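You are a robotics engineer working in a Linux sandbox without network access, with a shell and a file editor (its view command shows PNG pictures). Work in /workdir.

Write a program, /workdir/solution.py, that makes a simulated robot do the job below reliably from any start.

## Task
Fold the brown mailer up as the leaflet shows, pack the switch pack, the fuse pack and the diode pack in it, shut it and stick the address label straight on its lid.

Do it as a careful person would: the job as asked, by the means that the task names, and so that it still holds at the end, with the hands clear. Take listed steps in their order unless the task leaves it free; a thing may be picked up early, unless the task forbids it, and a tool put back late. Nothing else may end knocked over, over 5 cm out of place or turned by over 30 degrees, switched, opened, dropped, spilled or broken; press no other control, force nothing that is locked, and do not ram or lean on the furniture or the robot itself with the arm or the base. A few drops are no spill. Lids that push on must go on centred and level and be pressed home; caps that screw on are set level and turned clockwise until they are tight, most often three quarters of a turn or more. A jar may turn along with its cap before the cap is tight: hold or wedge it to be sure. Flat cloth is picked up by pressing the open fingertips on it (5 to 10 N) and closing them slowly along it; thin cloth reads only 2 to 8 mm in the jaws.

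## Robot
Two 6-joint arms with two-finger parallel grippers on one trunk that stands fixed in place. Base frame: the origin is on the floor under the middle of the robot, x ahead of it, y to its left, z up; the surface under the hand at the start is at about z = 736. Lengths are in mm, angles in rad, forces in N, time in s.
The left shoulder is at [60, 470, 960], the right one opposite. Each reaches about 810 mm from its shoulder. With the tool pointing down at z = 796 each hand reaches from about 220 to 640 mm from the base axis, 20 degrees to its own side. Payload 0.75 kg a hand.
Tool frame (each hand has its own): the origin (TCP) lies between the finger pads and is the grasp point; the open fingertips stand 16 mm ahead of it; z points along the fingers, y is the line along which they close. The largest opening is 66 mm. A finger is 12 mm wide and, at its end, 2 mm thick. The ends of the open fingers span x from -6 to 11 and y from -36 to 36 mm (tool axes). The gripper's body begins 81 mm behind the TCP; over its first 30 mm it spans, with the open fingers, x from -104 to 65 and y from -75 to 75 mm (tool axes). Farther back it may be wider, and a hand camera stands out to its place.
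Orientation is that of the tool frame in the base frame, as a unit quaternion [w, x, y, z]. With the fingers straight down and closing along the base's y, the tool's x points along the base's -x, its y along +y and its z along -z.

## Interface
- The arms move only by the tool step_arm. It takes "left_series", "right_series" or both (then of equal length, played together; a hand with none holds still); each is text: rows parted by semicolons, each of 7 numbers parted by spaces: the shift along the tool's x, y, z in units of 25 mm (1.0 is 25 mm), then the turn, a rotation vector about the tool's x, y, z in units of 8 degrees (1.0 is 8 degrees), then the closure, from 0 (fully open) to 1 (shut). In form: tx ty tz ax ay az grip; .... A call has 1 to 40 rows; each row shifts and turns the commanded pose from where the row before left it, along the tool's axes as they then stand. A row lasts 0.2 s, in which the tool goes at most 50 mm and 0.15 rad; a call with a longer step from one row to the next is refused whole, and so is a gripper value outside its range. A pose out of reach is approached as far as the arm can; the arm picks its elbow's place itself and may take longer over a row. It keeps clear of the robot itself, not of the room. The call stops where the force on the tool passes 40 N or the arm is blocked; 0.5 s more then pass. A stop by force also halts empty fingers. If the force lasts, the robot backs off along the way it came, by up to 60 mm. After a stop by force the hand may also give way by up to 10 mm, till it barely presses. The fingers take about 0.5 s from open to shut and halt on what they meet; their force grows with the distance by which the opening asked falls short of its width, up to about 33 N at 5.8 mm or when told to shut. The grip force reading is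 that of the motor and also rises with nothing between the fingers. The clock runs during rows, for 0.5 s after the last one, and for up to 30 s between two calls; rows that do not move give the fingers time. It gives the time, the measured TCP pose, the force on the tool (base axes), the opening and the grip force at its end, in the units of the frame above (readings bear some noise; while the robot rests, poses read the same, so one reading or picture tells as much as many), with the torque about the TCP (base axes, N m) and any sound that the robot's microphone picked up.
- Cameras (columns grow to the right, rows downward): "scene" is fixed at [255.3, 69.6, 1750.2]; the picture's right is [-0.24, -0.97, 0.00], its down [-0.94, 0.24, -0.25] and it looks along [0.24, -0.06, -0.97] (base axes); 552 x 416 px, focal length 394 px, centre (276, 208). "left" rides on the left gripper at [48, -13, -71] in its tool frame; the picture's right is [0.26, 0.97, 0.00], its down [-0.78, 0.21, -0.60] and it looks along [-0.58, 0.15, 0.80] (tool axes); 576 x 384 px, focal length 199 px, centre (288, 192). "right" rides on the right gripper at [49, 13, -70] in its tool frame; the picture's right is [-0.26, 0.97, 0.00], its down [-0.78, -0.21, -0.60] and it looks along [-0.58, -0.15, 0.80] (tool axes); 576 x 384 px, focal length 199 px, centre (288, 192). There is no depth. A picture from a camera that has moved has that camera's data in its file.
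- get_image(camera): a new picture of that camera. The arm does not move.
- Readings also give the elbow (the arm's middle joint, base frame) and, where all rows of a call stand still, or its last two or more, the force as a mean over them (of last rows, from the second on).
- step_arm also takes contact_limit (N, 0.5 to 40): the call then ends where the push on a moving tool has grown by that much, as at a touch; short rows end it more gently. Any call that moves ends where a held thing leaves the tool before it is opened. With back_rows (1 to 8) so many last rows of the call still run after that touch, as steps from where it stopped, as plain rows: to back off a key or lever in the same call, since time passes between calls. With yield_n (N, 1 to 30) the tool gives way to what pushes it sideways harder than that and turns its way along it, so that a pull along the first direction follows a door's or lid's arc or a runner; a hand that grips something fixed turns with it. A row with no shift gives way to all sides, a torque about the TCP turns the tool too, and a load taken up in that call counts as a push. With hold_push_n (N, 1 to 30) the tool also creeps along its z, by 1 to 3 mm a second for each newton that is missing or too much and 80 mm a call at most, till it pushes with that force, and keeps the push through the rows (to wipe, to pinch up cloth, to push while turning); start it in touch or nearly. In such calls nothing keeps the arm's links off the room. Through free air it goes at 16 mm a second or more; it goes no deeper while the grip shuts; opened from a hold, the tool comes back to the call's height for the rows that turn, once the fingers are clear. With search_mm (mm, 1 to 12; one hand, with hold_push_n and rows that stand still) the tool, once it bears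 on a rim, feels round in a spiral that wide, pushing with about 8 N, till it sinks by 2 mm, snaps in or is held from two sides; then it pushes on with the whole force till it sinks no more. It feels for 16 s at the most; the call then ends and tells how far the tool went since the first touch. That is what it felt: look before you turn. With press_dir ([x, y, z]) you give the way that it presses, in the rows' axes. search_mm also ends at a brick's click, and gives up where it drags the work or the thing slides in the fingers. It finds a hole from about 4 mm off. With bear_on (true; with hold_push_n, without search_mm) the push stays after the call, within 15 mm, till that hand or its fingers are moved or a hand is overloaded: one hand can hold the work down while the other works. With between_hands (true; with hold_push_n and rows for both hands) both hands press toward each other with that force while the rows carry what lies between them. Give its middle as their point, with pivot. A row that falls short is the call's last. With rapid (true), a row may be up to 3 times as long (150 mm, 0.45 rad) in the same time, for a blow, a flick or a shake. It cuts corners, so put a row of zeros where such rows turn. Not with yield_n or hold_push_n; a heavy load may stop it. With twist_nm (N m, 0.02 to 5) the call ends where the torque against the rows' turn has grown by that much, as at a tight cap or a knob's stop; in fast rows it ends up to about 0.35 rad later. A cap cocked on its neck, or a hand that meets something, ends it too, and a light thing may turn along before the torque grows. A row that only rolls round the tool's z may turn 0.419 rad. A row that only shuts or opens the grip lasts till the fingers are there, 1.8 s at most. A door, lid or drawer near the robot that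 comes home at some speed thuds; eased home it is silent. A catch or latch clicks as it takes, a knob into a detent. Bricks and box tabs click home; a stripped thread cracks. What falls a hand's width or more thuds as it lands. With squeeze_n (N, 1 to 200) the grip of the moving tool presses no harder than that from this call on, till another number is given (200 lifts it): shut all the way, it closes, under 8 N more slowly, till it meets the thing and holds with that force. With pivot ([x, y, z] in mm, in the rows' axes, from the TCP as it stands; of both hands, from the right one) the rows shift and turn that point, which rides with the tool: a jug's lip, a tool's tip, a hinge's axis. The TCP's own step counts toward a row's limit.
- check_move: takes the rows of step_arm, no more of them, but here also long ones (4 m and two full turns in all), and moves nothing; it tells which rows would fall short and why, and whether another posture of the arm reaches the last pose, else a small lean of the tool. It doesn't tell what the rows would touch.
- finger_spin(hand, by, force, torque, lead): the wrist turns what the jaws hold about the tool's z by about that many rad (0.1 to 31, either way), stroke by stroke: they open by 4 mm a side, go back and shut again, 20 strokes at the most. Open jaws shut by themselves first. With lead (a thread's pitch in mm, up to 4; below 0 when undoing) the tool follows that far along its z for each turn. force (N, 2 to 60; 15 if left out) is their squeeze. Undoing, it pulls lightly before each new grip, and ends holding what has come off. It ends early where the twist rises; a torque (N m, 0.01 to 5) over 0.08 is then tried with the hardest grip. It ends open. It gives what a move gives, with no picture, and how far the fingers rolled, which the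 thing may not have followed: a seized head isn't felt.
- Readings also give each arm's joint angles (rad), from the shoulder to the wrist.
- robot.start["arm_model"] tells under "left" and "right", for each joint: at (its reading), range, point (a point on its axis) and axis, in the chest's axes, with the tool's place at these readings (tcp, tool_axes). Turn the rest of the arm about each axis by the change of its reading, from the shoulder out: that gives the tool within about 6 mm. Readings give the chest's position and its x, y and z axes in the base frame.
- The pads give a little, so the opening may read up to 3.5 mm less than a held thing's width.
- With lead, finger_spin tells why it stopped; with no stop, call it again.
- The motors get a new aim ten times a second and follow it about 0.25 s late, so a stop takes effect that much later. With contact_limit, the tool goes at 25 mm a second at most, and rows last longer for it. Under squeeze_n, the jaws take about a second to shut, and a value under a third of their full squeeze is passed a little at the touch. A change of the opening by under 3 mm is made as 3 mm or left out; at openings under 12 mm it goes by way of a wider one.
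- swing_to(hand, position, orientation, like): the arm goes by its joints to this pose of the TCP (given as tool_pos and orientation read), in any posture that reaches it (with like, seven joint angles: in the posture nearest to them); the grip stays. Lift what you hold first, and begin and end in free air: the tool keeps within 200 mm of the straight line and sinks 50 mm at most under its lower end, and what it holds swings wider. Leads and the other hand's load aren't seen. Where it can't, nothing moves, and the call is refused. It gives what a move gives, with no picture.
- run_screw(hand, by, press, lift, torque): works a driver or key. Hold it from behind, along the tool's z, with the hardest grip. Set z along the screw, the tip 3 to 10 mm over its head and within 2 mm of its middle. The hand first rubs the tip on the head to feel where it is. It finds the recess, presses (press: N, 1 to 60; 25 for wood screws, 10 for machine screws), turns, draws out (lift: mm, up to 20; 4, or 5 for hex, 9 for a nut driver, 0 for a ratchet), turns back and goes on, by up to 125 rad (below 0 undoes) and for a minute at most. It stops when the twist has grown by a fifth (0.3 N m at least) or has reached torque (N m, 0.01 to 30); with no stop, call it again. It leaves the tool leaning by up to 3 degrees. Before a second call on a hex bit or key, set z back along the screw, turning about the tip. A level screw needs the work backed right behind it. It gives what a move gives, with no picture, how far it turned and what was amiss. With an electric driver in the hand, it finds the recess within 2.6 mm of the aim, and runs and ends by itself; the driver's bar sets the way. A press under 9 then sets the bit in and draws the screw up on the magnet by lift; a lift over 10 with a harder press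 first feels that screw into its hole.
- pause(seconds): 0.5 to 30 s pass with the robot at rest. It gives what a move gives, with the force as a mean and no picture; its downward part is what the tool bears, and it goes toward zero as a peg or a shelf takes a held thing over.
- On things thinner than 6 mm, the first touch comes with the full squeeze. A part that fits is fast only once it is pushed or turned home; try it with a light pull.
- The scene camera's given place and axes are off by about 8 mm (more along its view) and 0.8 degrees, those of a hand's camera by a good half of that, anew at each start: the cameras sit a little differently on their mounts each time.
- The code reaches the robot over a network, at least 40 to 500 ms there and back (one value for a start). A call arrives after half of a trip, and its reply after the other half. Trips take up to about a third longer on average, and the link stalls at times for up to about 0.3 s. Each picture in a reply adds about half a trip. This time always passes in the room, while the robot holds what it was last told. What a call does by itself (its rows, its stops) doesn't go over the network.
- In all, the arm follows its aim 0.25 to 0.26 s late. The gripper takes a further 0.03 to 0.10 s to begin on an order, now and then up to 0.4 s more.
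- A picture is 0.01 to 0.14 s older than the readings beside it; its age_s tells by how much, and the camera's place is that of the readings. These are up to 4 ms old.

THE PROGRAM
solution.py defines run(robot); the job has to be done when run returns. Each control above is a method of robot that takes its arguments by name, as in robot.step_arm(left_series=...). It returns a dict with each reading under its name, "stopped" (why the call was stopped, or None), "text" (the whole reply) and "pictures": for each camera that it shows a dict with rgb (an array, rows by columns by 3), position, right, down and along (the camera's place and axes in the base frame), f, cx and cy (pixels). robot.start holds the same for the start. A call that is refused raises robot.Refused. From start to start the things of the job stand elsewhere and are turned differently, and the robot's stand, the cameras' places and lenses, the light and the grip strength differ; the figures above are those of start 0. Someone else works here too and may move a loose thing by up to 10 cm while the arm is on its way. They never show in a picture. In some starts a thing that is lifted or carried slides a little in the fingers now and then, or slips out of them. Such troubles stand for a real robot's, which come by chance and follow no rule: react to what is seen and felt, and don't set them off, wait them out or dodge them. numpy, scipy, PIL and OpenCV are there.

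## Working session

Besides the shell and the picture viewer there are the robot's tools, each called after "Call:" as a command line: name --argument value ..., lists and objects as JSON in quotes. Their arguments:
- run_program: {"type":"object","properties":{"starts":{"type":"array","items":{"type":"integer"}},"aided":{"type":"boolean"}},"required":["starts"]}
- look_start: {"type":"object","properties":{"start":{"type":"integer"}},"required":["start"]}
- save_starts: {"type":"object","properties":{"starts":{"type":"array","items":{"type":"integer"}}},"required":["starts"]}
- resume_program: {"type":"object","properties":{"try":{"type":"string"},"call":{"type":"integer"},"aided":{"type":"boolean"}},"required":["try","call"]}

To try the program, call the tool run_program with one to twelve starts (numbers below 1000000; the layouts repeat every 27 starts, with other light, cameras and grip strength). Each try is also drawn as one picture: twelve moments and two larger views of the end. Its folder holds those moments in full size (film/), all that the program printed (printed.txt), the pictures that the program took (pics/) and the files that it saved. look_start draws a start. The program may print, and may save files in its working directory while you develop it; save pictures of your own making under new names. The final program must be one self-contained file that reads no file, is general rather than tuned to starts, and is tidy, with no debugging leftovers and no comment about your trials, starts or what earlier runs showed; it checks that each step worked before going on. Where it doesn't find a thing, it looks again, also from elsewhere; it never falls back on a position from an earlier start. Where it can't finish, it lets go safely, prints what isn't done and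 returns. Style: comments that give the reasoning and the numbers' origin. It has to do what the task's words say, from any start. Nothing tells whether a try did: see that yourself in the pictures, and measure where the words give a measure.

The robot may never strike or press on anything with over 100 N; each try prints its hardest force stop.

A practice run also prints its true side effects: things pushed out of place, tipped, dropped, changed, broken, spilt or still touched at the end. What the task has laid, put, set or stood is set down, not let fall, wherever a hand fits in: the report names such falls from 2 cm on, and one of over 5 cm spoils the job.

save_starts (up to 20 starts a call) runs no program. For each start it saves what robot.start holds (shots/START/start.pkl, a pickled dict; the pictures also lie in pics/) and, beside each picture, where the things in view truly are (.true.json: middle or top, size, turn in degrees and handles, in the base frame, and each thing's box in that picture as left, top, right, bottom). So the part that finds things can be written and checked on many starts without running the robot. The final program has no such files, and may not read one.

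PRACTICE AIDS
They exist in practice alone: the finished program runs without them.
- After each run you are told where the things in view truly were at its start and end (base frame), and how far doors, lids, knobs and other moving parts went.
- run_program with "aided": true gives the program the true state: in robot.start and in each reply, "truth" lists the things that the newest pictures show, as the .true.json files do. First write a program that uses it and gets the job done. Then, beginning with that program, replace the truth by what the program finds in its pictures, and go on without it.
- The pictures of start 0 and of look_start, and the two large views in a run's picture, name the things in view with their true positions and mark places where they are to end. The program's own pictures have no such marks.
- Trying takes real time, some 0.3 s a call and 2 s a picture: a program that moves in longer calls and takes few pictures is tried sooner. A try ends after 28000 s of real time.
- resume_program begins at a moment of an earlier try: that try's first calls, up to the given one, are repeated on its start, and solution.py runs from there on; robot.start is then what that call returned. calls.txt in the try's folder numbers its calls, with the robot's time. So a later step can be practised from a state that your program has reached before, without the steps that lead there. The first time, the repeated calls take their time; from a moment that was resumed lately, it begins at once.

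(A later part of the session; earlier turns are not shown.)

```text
truly, at the end (base frame, mm): address label middle [401.0, -214.0, 812.0], turned -125.0 degrees; thumb screw middle [342.0, -594.0, 807.0], turned -99.0 degrees; thumb screw middle [319.0, -735.0, 807.0], turned -99.0 degrees; case cover middle [340.0, -697.0, 808.0], turned -99.0 degrees; grip clip middle [393.0, -669.0, 791.0], turned -99.0 degrees; torch body middle [340.0, -697.0, 785.0], turned -99.0 degrees; scrap tray middle [171.0, -869.0, 761.0], turned -99.0 degrees; dead battery middle [368.0, -907.0, 763.0], turned -93.0 degrees; leaflet middle [625.0, -749.0, 881.0], turned -99.0 degrees; brown mailer right wall top middle [359.0, -260.0, 813.0], turned to 81.9 degrees (shut 90.0, open 0.0); brown mailer right outer wall middle [357.0, -263.0, 781.0], turned to 89.6 degrees (shut 90.0, open 0.0); brown mailer right inner wall middle [362.0, -257.0, 783.0], turned to 97.4 degrees (shut 90.0, open 0.0); brown mailer right lid wing middle [366.0, -255.0, 787.0], turned to 90.3 degrees (shut 90.0, open 0.0)
truly, parts that move: brown mailer right back ear turns from 90 (shut) to 0 (open) degrees: 0 at the start, -6.7 to 147.3 on the way, 89.5 at the end; brown mailer back wall turns from 90 (shut) to 0 (open) degrees: -0 at the start, -0 to 139.3 on the way, 91.2 at the end; brown mailer right lid wing turns from 90 (shut) to 0 (open) degrees: 0 at the start, 0 to 160.2 on the way, 90.3 at the end; brown mailer right outer wall turns from 90 (shut) to 0 (open) degrees: -0 at the start, -0.3 to 90.4 on the way, 89.6 at the end; brown mailer lid turns from 90 (shut) to 0 (open) degrees: -0 at the start, -1.1 to 91.5 on the way, 91.5 at the end; brown mailer right wall top turns from 90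 (shut) to 0 (open) degrees: -0 at the start, -0 to 141.4 on the way, 81.9 at the end; brown mailer right inner wall turns from 90 (shut) to 0 (open) degrees: -0 at the start, -0 to 101.1 on the way, 97.4 at the end; brown mailer left back ear turns from 90 (shut) to 0 (open) degrees: 0 at the start, -0.9 to 140.8 on the way, 89.4 at the end
While trying to pack the diode pack: the fingers have not closed squarely on the diode pack.
The mailer is packed, shut and labelled.
The label is 0 degrees off straight.

start 247: the program ran to its end; ended at 1279 s after 640 calls; force stops 0; side effects: none; picture: runs/183_start247/film.png
truly, at the start (base frame, mm): brown mailer middle [322.0, -100.0, 737.0], turned -86.0 degrees; switch pack middle [298.0, 217.0, 744.0], turned 76.0 degrees; brown mailer inside top [326.0, -100.0, 739.0], turned -86.0 degrees; fuse pack middle [603.0, 42.0, 744.0], turned -175.0 degrees; diode pack middle [426.0, 206.0, 744.0], turned -70.0 degrees; address label middle [550.0, 168.0, 811.0], turned -89.0 degrees; brown mailer front wall middle [240.0, -107.0, 737.0], turned to 0.0 degrees (shut 90.0, open 0.0); brown mailer left front ear middle [233.0, -4.0, 737.0], turned to -0.0 degrees (shut 90.0, open 0.0); brown mailer left outer wall middle [314.0, 14.0, 737.0], turned to -0.0 degrees (shut 90.0, open 0.0); brown mailer left wall top middle [311.0, 49.0, 737.0], turned to -0.0 degrees (shut 90.0, open 0.0); brown mailer back wall middle [405.0, -94.0, 737.0], turned to -0.0 degrees (shut 90.0, open 0.0); brown mailer left back ear middle [396.0, 8.0, 737.0], turned to 0.0 degrees (shut 90.0, open 0.0); brown mailer left inner wall middle [308.0, 83.0, 737.0], turned to -0.0 degrees (shut 90.0, open 0.0); brown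 mailer right front ear middle [249.0, -209.0, 737.0], turned to -0.0 degrees (shut 90.0, open 0.0); brown mailer right outer wall middle [331.0, -215.0, 737.0], turned to -0.0 degrees (shut 90.0, open 0.0); brown mailer right back ear middle [411.0, -196.0, 737.0], turned to 0.0 degrees (shut 90.0, open 0.0)
truly, at the end (base frame, mm): address label middle [404.0, -168.0, 800.0], turned -136.0 degrees; thumb screw middle [363.0, -696.0, 794.0], turned -98.0 degrees; thumb screw middle [383.0, -555.0, 794.0], turned -98.0 degrees; case cover middle [383.0, -658.0, 795.0], turned -98.0 degrees; torch body middle [383.0, -658.0, 773.0], turned -98.0 degrees; grip clip middle [435.0, -629.0, 779.0], turned -98.0 degrees; scrap tray middle [218.0, -833.0, 748.0], turned -98.0 degrees; dead battery middle [415.0, -867.0, 751.0], turned -92.0 degrees; leaflet middle [668.0, -704.0, 869.0], turned -98.0 degrees
truly, parts that move: brown mailer front wall turns from 90 (shut) to 0 (open) degrees: 0 at the start, 0 to 135.6 on the way, 89.2 at the end; brown mailer left front ear turns from 90 (shut) to 0 (open) degrees: -0 at the start, -1.6 to 133.8 on the way, 89.4 at the end; brown mailer left outer wall turns from 90 (shut) to 0 (open) degrees: -0 at the start, -0 to 90.4 on the way, 89.6 at the end; brown mailer left wall top turns from 90 (shut) to 0 (open) degrees: -0 at the start, -0 to 146.3 on the way, 94.8 at the end; brown mailer back wall turns from 90 (shut) to 0 (open) degrees: -0 at the start, -0 to 138.4 on the way, 91.2 at the end; brown mailer left back ear turns from 90 (shut) to 0 (open) degrees: 0 at the start, -1 to 144.1 on the way, 89.4 at the end; brown mailer left inner wall turns from 90 (shut) to 0 (open) degrees: -0 at the start, -0 to 95.4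 on the way, 84.8 at the end; brown mailer right front ear turns from 90 (shut) to 0 (open) degrees: -0 at the start, -1.5 to 128.3 on the way, 89.5 at the end
The mailer is packed, shut and labelled.
The label is 0 degrees off straight.

start 248: the program ran to its end; ended at 1471 s after 725 calls; force stops 0; side effects: none; picture: runs/183_start248/film.png
truly, at the start (base frame, mm): brown mailer middle [483.0, -221.0, 750.0], turned -131.0 degrees; switch pack middle [357.0, 49.0, 756.0], turned 148.0 degrees; brown mailer inside top [486.0, -223.0, 751.0], turned -131.0 degrees; fuse pack middle [453.0, 124.0, 756.0], turned 171.0 degrees; diode pack middle [320.0, 213.0, 756.0], turned -158.0 degrees; address label middle [577.0, 152.0, 823.0], turned -78.0 degrees; brown mailer front wall middle [421.0, -167.0, 750.0], turned to 0.0 degrees (shut 90.0, open 0.0); brown mailer right front ear middle [355.0, -245.0, 750.0], turned to -0.0 degrees (shut 90.0, open 0.0); brown mailer left front ear middle [488.0, -90.0, 750.0], turned to -0.0 degrees (shut 90.0, open 0.0); brown mailer right outer wall middle [408.0, -308.0, 750.0], turned to -0.0 degrees (shut 90.0, open 0.0); brown mailer right wall top middle [386.0, -334.0, 750.0], turned to -0.0 degrees (shut 90.0, open 0.0); brown mailer left outer wall middle [558.0, -133.0, 750.0], turned to -0.0 degrees (shut 90.0, open 0.0); brown mailer right inner wall middle [364.0, -360.0, 750.0], turned to -0.0 degrees (shut 90.0, open 0.0); brown mailer left wall top middle [581.0, -107.0, 750.0], turned to -0.0 degrees (shut 90.0, open 0.0); brown mailer back wall middle [546.0, -275.0, 750.0], turned to -0.0 degrees (shut 90.0, open 0.0); brown mailer right back ear middle [478.0, -352.0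, 750.0], turned to 0.0 degrees (shut 90.0, open 0.0)
truly, at the end (base frame, mm): address label middle [454.0, -123.0, 812.0], turned -130.0 degrees; thumb screw middle [514.0, -593.0, 807.0], turned -87.0 degrees; thumb screw middle [522.0, -735.0, 807.0], turned -87.0 degrees; case cover middle [534.0, -694.0, 808.0], turned -87.0 degrees; torch body middle [534.0, -694.0, 785.0], turned -87.0 degrees; grip clip middle [579.0, -655.0, 791.0], turned -87.0 degrees; scrap tray middle [406.0, -898.0, 761.0], turned -87.0 degrees
truly, parts that move: brown mailer front wall turns from 90 (shut) to 0 (open) degrees: 0 at the start, -0.1 to 136.5 on the way, 89.2 at the end; brown mailer right front ear turns from 90 (shut) to 0 (open) degrees: -0 at the start, -2.5 to 129.2 on the way, 89.4 at the end; brown mailer left front ear turns from 90 (shut) to 0 (open) degrees: -0 at the start, -2.5 to 125.5 on the way, 89.4 at the end; brown mailer right outer wall turns from 90 (shut) to 0 (open) degrees: -0 at the start, -0 to 90.4 on the way, 89.6 at the end; brown mailer right wall top turns from 90 (shut) to 0 (open) degrees: -0 at the start, -0.1 to 142.2 on the way, 82.5 at the end; brown mailer left outer wall turns from 90 (shut) to 0 (open) degrees: -0 at the start, -0 to 90.4 on the way, 89.6 at the end; brown mailer right inner wall turns from 90 (shut) to 0 (open) degrees: -0 at the start, -0 to 100.7 on the way, 96.8 at the end; brown mailer left wall top turns from 90 (shut) to 0 (open) degrees: -0 at the start, -0.1 to 144.9 on the way, 86.8 at the end
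The mailer is packed, shut and labelled.
The label is 1 degrees off straight.
```

```bash
cd /workdir && cmp solution.py /tmp/final_183.py && echo same && wc solution.py && timeout 40 python3 /tmp/ends.py 183 "{237:(439,-149,804),238:(392,-57,798),240:(447,-60,810),241:(359,-217,804),242:(367,-136,805),243:(457,-114,802),244:(358,-185,798),245:(394,-147,799),246:(401,-214,812),247:(404,-168,800),248:(454,-123,812)}"; timeout 30 python3 /tmp/inbox.py 183
```

```text
same
  3022  19709 158885 solution.py
```

```bash
cd /workdir && cmp solution.py /tmp/final_183.py && echo same
```

```text
same
```

View /tmp/ends_183.png

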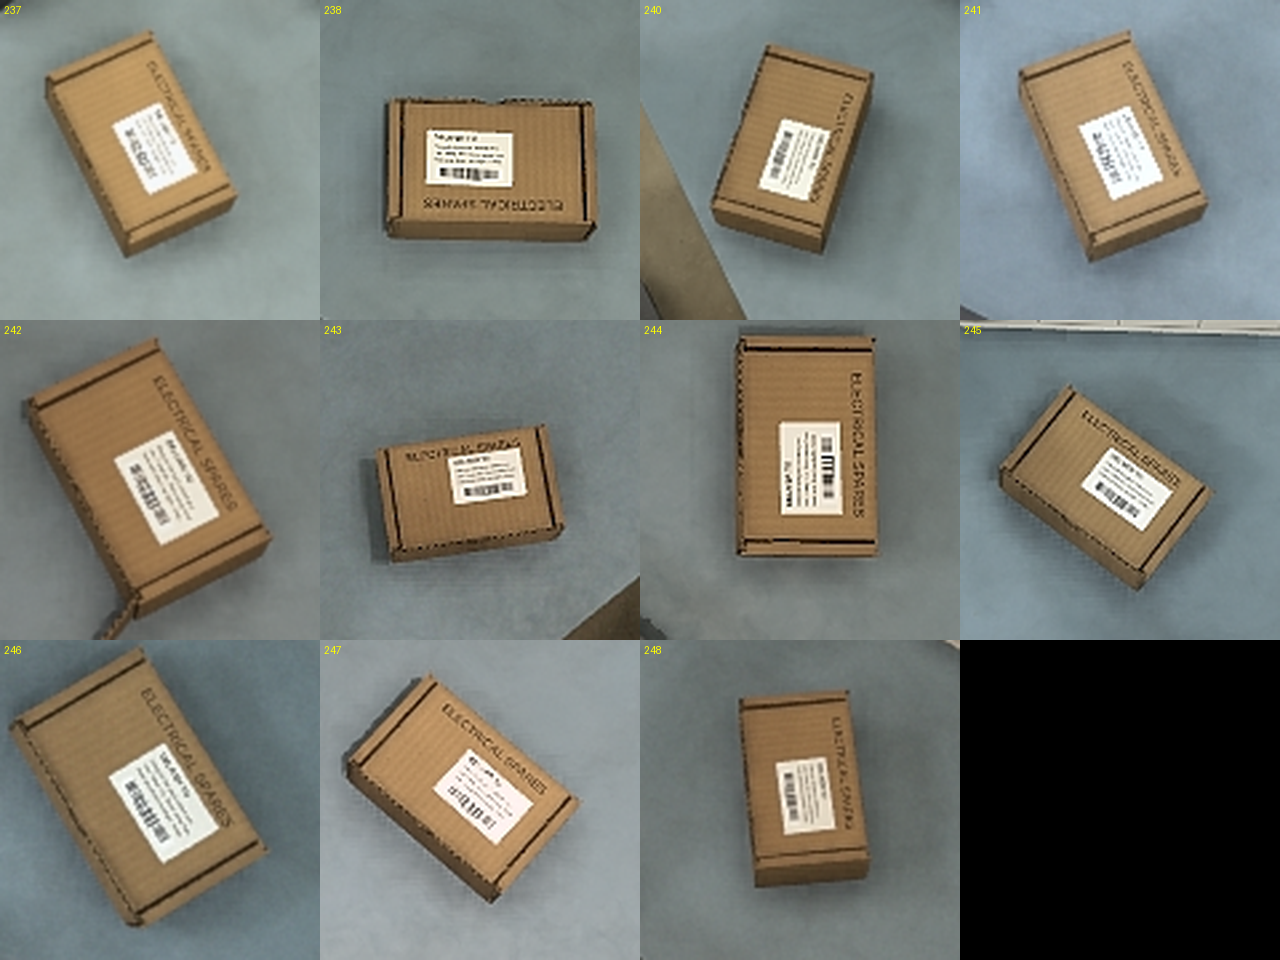

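View /tmp/in_183.png

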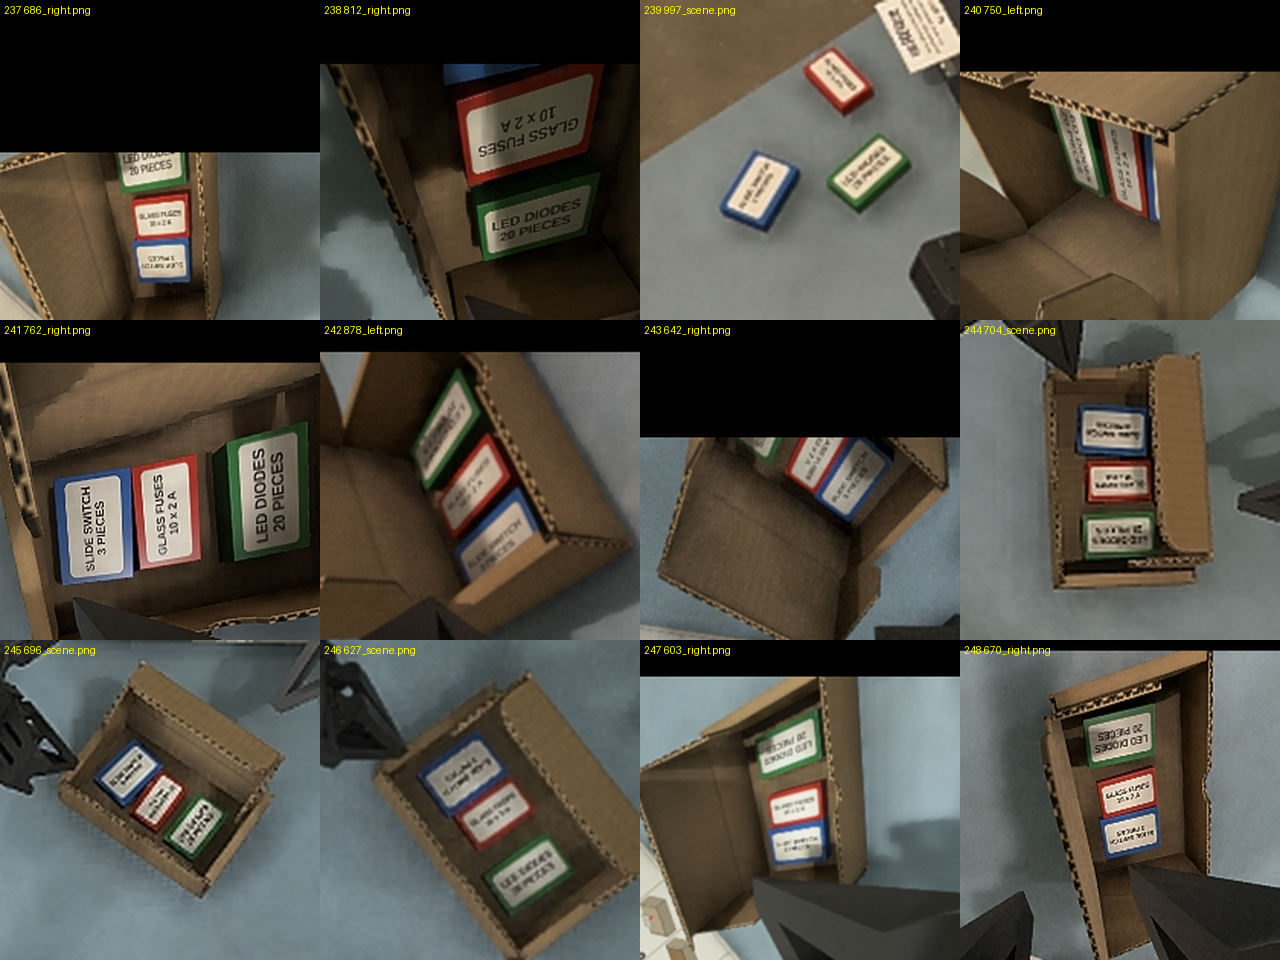

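Call:
run_program --starts '[261,262]'

```text
start 261: the program ran to its end; ended at 1455 s after 671 calls; force stops 0; side effects: none; picture: runs/184_start261/film.png
truly, at the start (base frame, mm): brown mailer middle [349.0, -214.0, 737.0], turned -88.0 degrees; switch pack middle [371.0, 64.0, 743.0], turned -17.0 degrees; brown mailer inside top [353.0, -214.0, 738.0], turned -88.0 degrees; fuse pack middle [402.0, 150.0, 743.0], turned 17.0 degrees; diode pack middle [485.0, -15.0, 743.0], turned -68.0 degrees; address label middle [591.0, 110.0, 811.0], turned -122.0 degrees; brown mailer right back ear middle [433.0, -314.0, 737.0], turned to 0.0 degrees (shut 90.0, open 0.0); brown mailer right outer wall middle [352.0, -329.0, 737.0], turned to -0.0 degrees (shut 90.0, open 0.0); brown mailer back wall middle [432.0, -212.0, 737.0], turned to -0.0 degrees (shut 90.0, open 0.0); brown mailer right wall top middle [353.0, -364.0, 737.0], turned to -0.0 degrees (shut 90.0, open 0.0); brown mailer right lid wing middle [516.0, -304.0, 737.0], turned to 0.0 degrees (shut 90.0, open 0.0); brown mailer right inner wall middle [354.0, -398.0, 737.0], turned to -0.0 degrees (shut 90.0, open 0.0); brown mailer lid middle [513.0, -209.0, 737.0], turned to -0.0 degrees (shut 90.0, open 0.0); brown mailer right front ear middle [270.0, -319.0, 737.0], turned to -0.0 degrees (shut 90.0, open 0.0); brown mailer front wall middle [266.0, -216.0, 737.0], turned to 0.0 degrees (shut 90.0, open 0.0); brown mailer left back ear middle [428.0, -109.0, 737.0], turned to 0.0 degrees (shut 90.0, open 0.0)
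truly, at the end (base frame, mm): address label middle [460.0, -136.0, 799.0], turned -133.0 degrees; thumb screw middle [417.0, -641.0, 794.0], turned -95.0 degrees; case cover middle [422.0, -744.0, 795.0], turned -95.0 degrees; thumb screw middle [404.0, -782.0, 794.0], turned -95.0 degrees; grip clip middle [472.0, -712.0, 778.0], turned -95.0 degrees; torch body middle [422.0, -744.0, 772.0], turned -95.0 degrees; scrap tray middle [265.0, -926.0, 748.0], turned -95.0 degrees
truly, parts that move: brown mailer right back ear turns from 90 (shut) to 0 (open) degrees: 0 at the start, -5.6 to 144.8 on the way, 89.5 at the end; brown mailer right outer wall turns from 90 (shut) to 0 (open) degrees: -0 at the start, -0 to 90.4 on the way, 89.6 at the end; brown mailer back wall turns from 90 (shut) to 0 (open) degrees: -0 at the start, -0 to 138.5 on the way, 91.2 at the end; brown mailer right wall top turns from 90 (shut) to 0 (open) degrees: -0 at the start, -0 to 143.4 on the way, 83.3 at the end; brown mailer right lid wing turns from 90 (shut) to 0 (open) degrees: 0 at the start, 0 to 158.8 on the way, 89.9 at the end; brown mailer right inner wall turns from 90 (shut) to 0 (open) degrees: -0 at the start, -0 to 99.5 on the way, 96 at the end; brown mailer lid turns from 90 (shut) to 0 (open) degrees: -0 at the start, -3.9 to 91.5 on the way, 91.5 at the end; brown mailer right front ear turns from 90 (shut) to 0 (open) degrees: -0 at the start, -2.2 to 124.6 on the way, 89.4 at the end
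The mailer is packed, shut and labelled.
The label is 0 degrees off straight.

start 262: the program ran to its end; ended at 1583 s after 851 calls; force stops 0; side effects: none; picture: runs/184_start262/film.png
truly, at the start (base frame, mm): brown mailer middle [368.0, -236.0, 737.0], turned -94.0 degrees; switch pack middle [511.0, 98.0, 744.0], turned -33.0 degrees; brown mailer inside top [372.0, -236.0, 739.0], turned -94.0 degrees; fuse pack middle [372.0, 166.0, 744.0], turned -145.0 degrees; diode pack middle [438.0, 32.0, 744.0], turned -7.0 degrees; address label middle [504.0, -7.0, 811.0], turned -110.0 degrees; brown mailer left outer wall middle [377.0, -121.0, 737.0], turned to -0.0 degrees (shut 90.0, open 0.0); brown mailer front wall middle [286.0, -230.0, 737.0], turned to 0.0 degrees (shut 90.0, open 0.0); brown mailer back wall middle [451.0, -242.0, 737.0], turned to -0.0 degrees (shut 90.0, open 0.0); brown mailer left front ear middle [294.0, -128.0, 737.0], turned to -0.0 degrees (shut 90.0, open 0.0); brown mailer left back ear middle [457.0, -140.0, 737.0], turned to 0.0 degrees (shut 90.0, open 0.0); brown mailer left wall top middle [379.0, -86.0, 737.0], turned to -0.0 degrees (shut 90.0, open 0.0); brown mailer right outer wall middle [360.0, -351.0, 737.0], turned to -0.0 degrees (shut 90.0, open 0.0); brown mailer left inner wall middle [382.0, -53.0, 737.0], turned to -0.0 degrees (shut 90.0, open 0.0); brown mailer right front ear middle [280.0, -332.0, 737.0], turned to -0.0 degrees (shut 90.0, open 0.0); brown mailer right back ear middle [442.0, -344.0, 737.0], turned to 0.0 degrees (shut 90.0, open 0.0)
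truly, at the end (base frame, mm): brown mailer inside top [340.0, -110.0, 739.0], turned 179.0 degrees; address label middle [319.0, -108.0, 800.0], turned 179.0 degrees; thumb screw middle [315.0, -659.0, 794.0], turned -104.0 degrees; case cover middle [305.0, -762.0, 795.0], turned -104.0 degrees; grip clip middle [360.0, -738.0, 779.0], turned -104.0 degrees; thumb screw middle [282.0, -797.0, 794.0], turned -104.0 degrees; torch body middle [305.0, -762.0, 772.0], turned -104.0 degrees; leaflet middle [585.0, -836.0, 868.0], turned -104.0 degrees; scrap tray middle [123.0, -919.0, 748.0], turned -104.0 degrees
truly, parts that move: brown mailer left outer wall turns from 90 (shut) to 0 (open) degrees: -0 at the start, -0 to 90.4 on the way, 89.6 at the end; brown mailer front wall turns from 90 (shut) to 0 (open) degrees: 0 at the start, 0 to 136.5 on the way, 89.2 at the end; brown mailer back wall turns from 90 (shut) to 0 (open) degrees: -0 at the start, -0 to 139.7 on the way, 91.2 at the end; brown mailer left front ear turns from 90 (shut) to 0 (open) degrees: -0 at the start, -2.4 to 144.8 on the way, 89.4 at the end; brown mailer left back ear turns from 90 (shut) to 0 (open) degrees: 0 at the start, -1 to 145.5 on the way, 89.4 at the end; brown mailer left wall top turns from 90 (shut) to 0 (open) degrees: -0 at the start, -0.1 to 144.7 on the way, 94.7 at the end; brown mailer right outer wall turns from 90 (shut) to 0 (open) degrees: -0 at the start, -0 to 90.4 on the way, 89.6 at the end; brown mailer left inner wall turns from 90 (shut) to 0 (open) degrees: -0 at the start, -0 to 96 on the way, 84.6 at the end
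The mailer is packed, shut and labelled.
The label is 0 degrees off straight.
```

```bash
cd /workdir && cmp solution.py /tmp/final_183.py && echo same; timeout 30 python3 /tmp/ends.py 184 "{261:(460,-136,799),262:(330,-108,800)}"; timeout 30 python3 /tmp/inbox.py 184; for s in 261 262; do echo "== $s"; cat runs/184_start$s/printed.txt | tail -20; done
```

```text
same
== 261
The mailer is packed, shut and labelled.
The label is 0 degrees off straight.
== 262
The mailer is packed, shut and labelled.
The label is 0 degrees off straight.
```

View /tmp/ends_184.png

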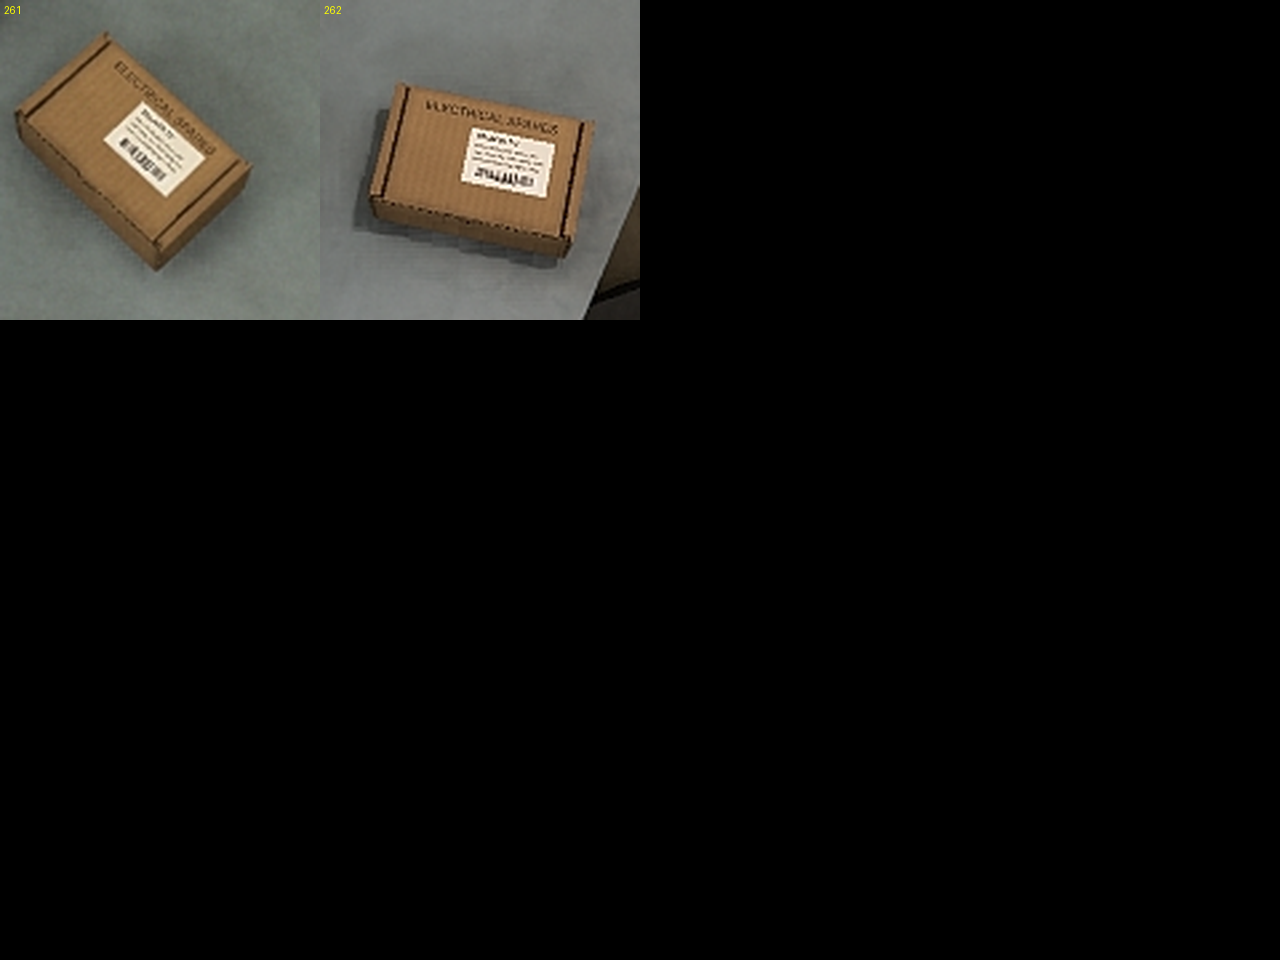

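View /tmp/in_184.png

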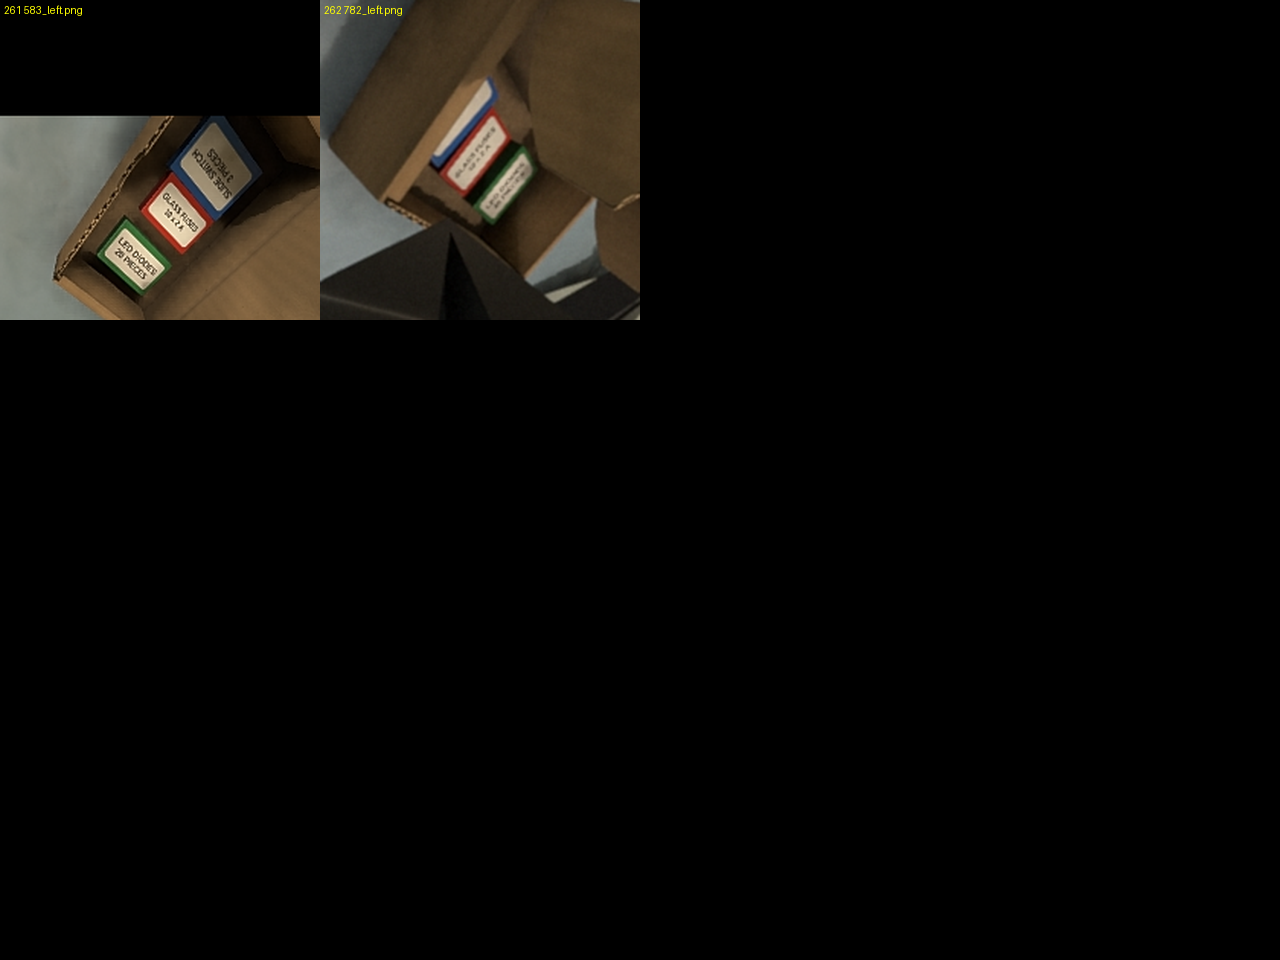

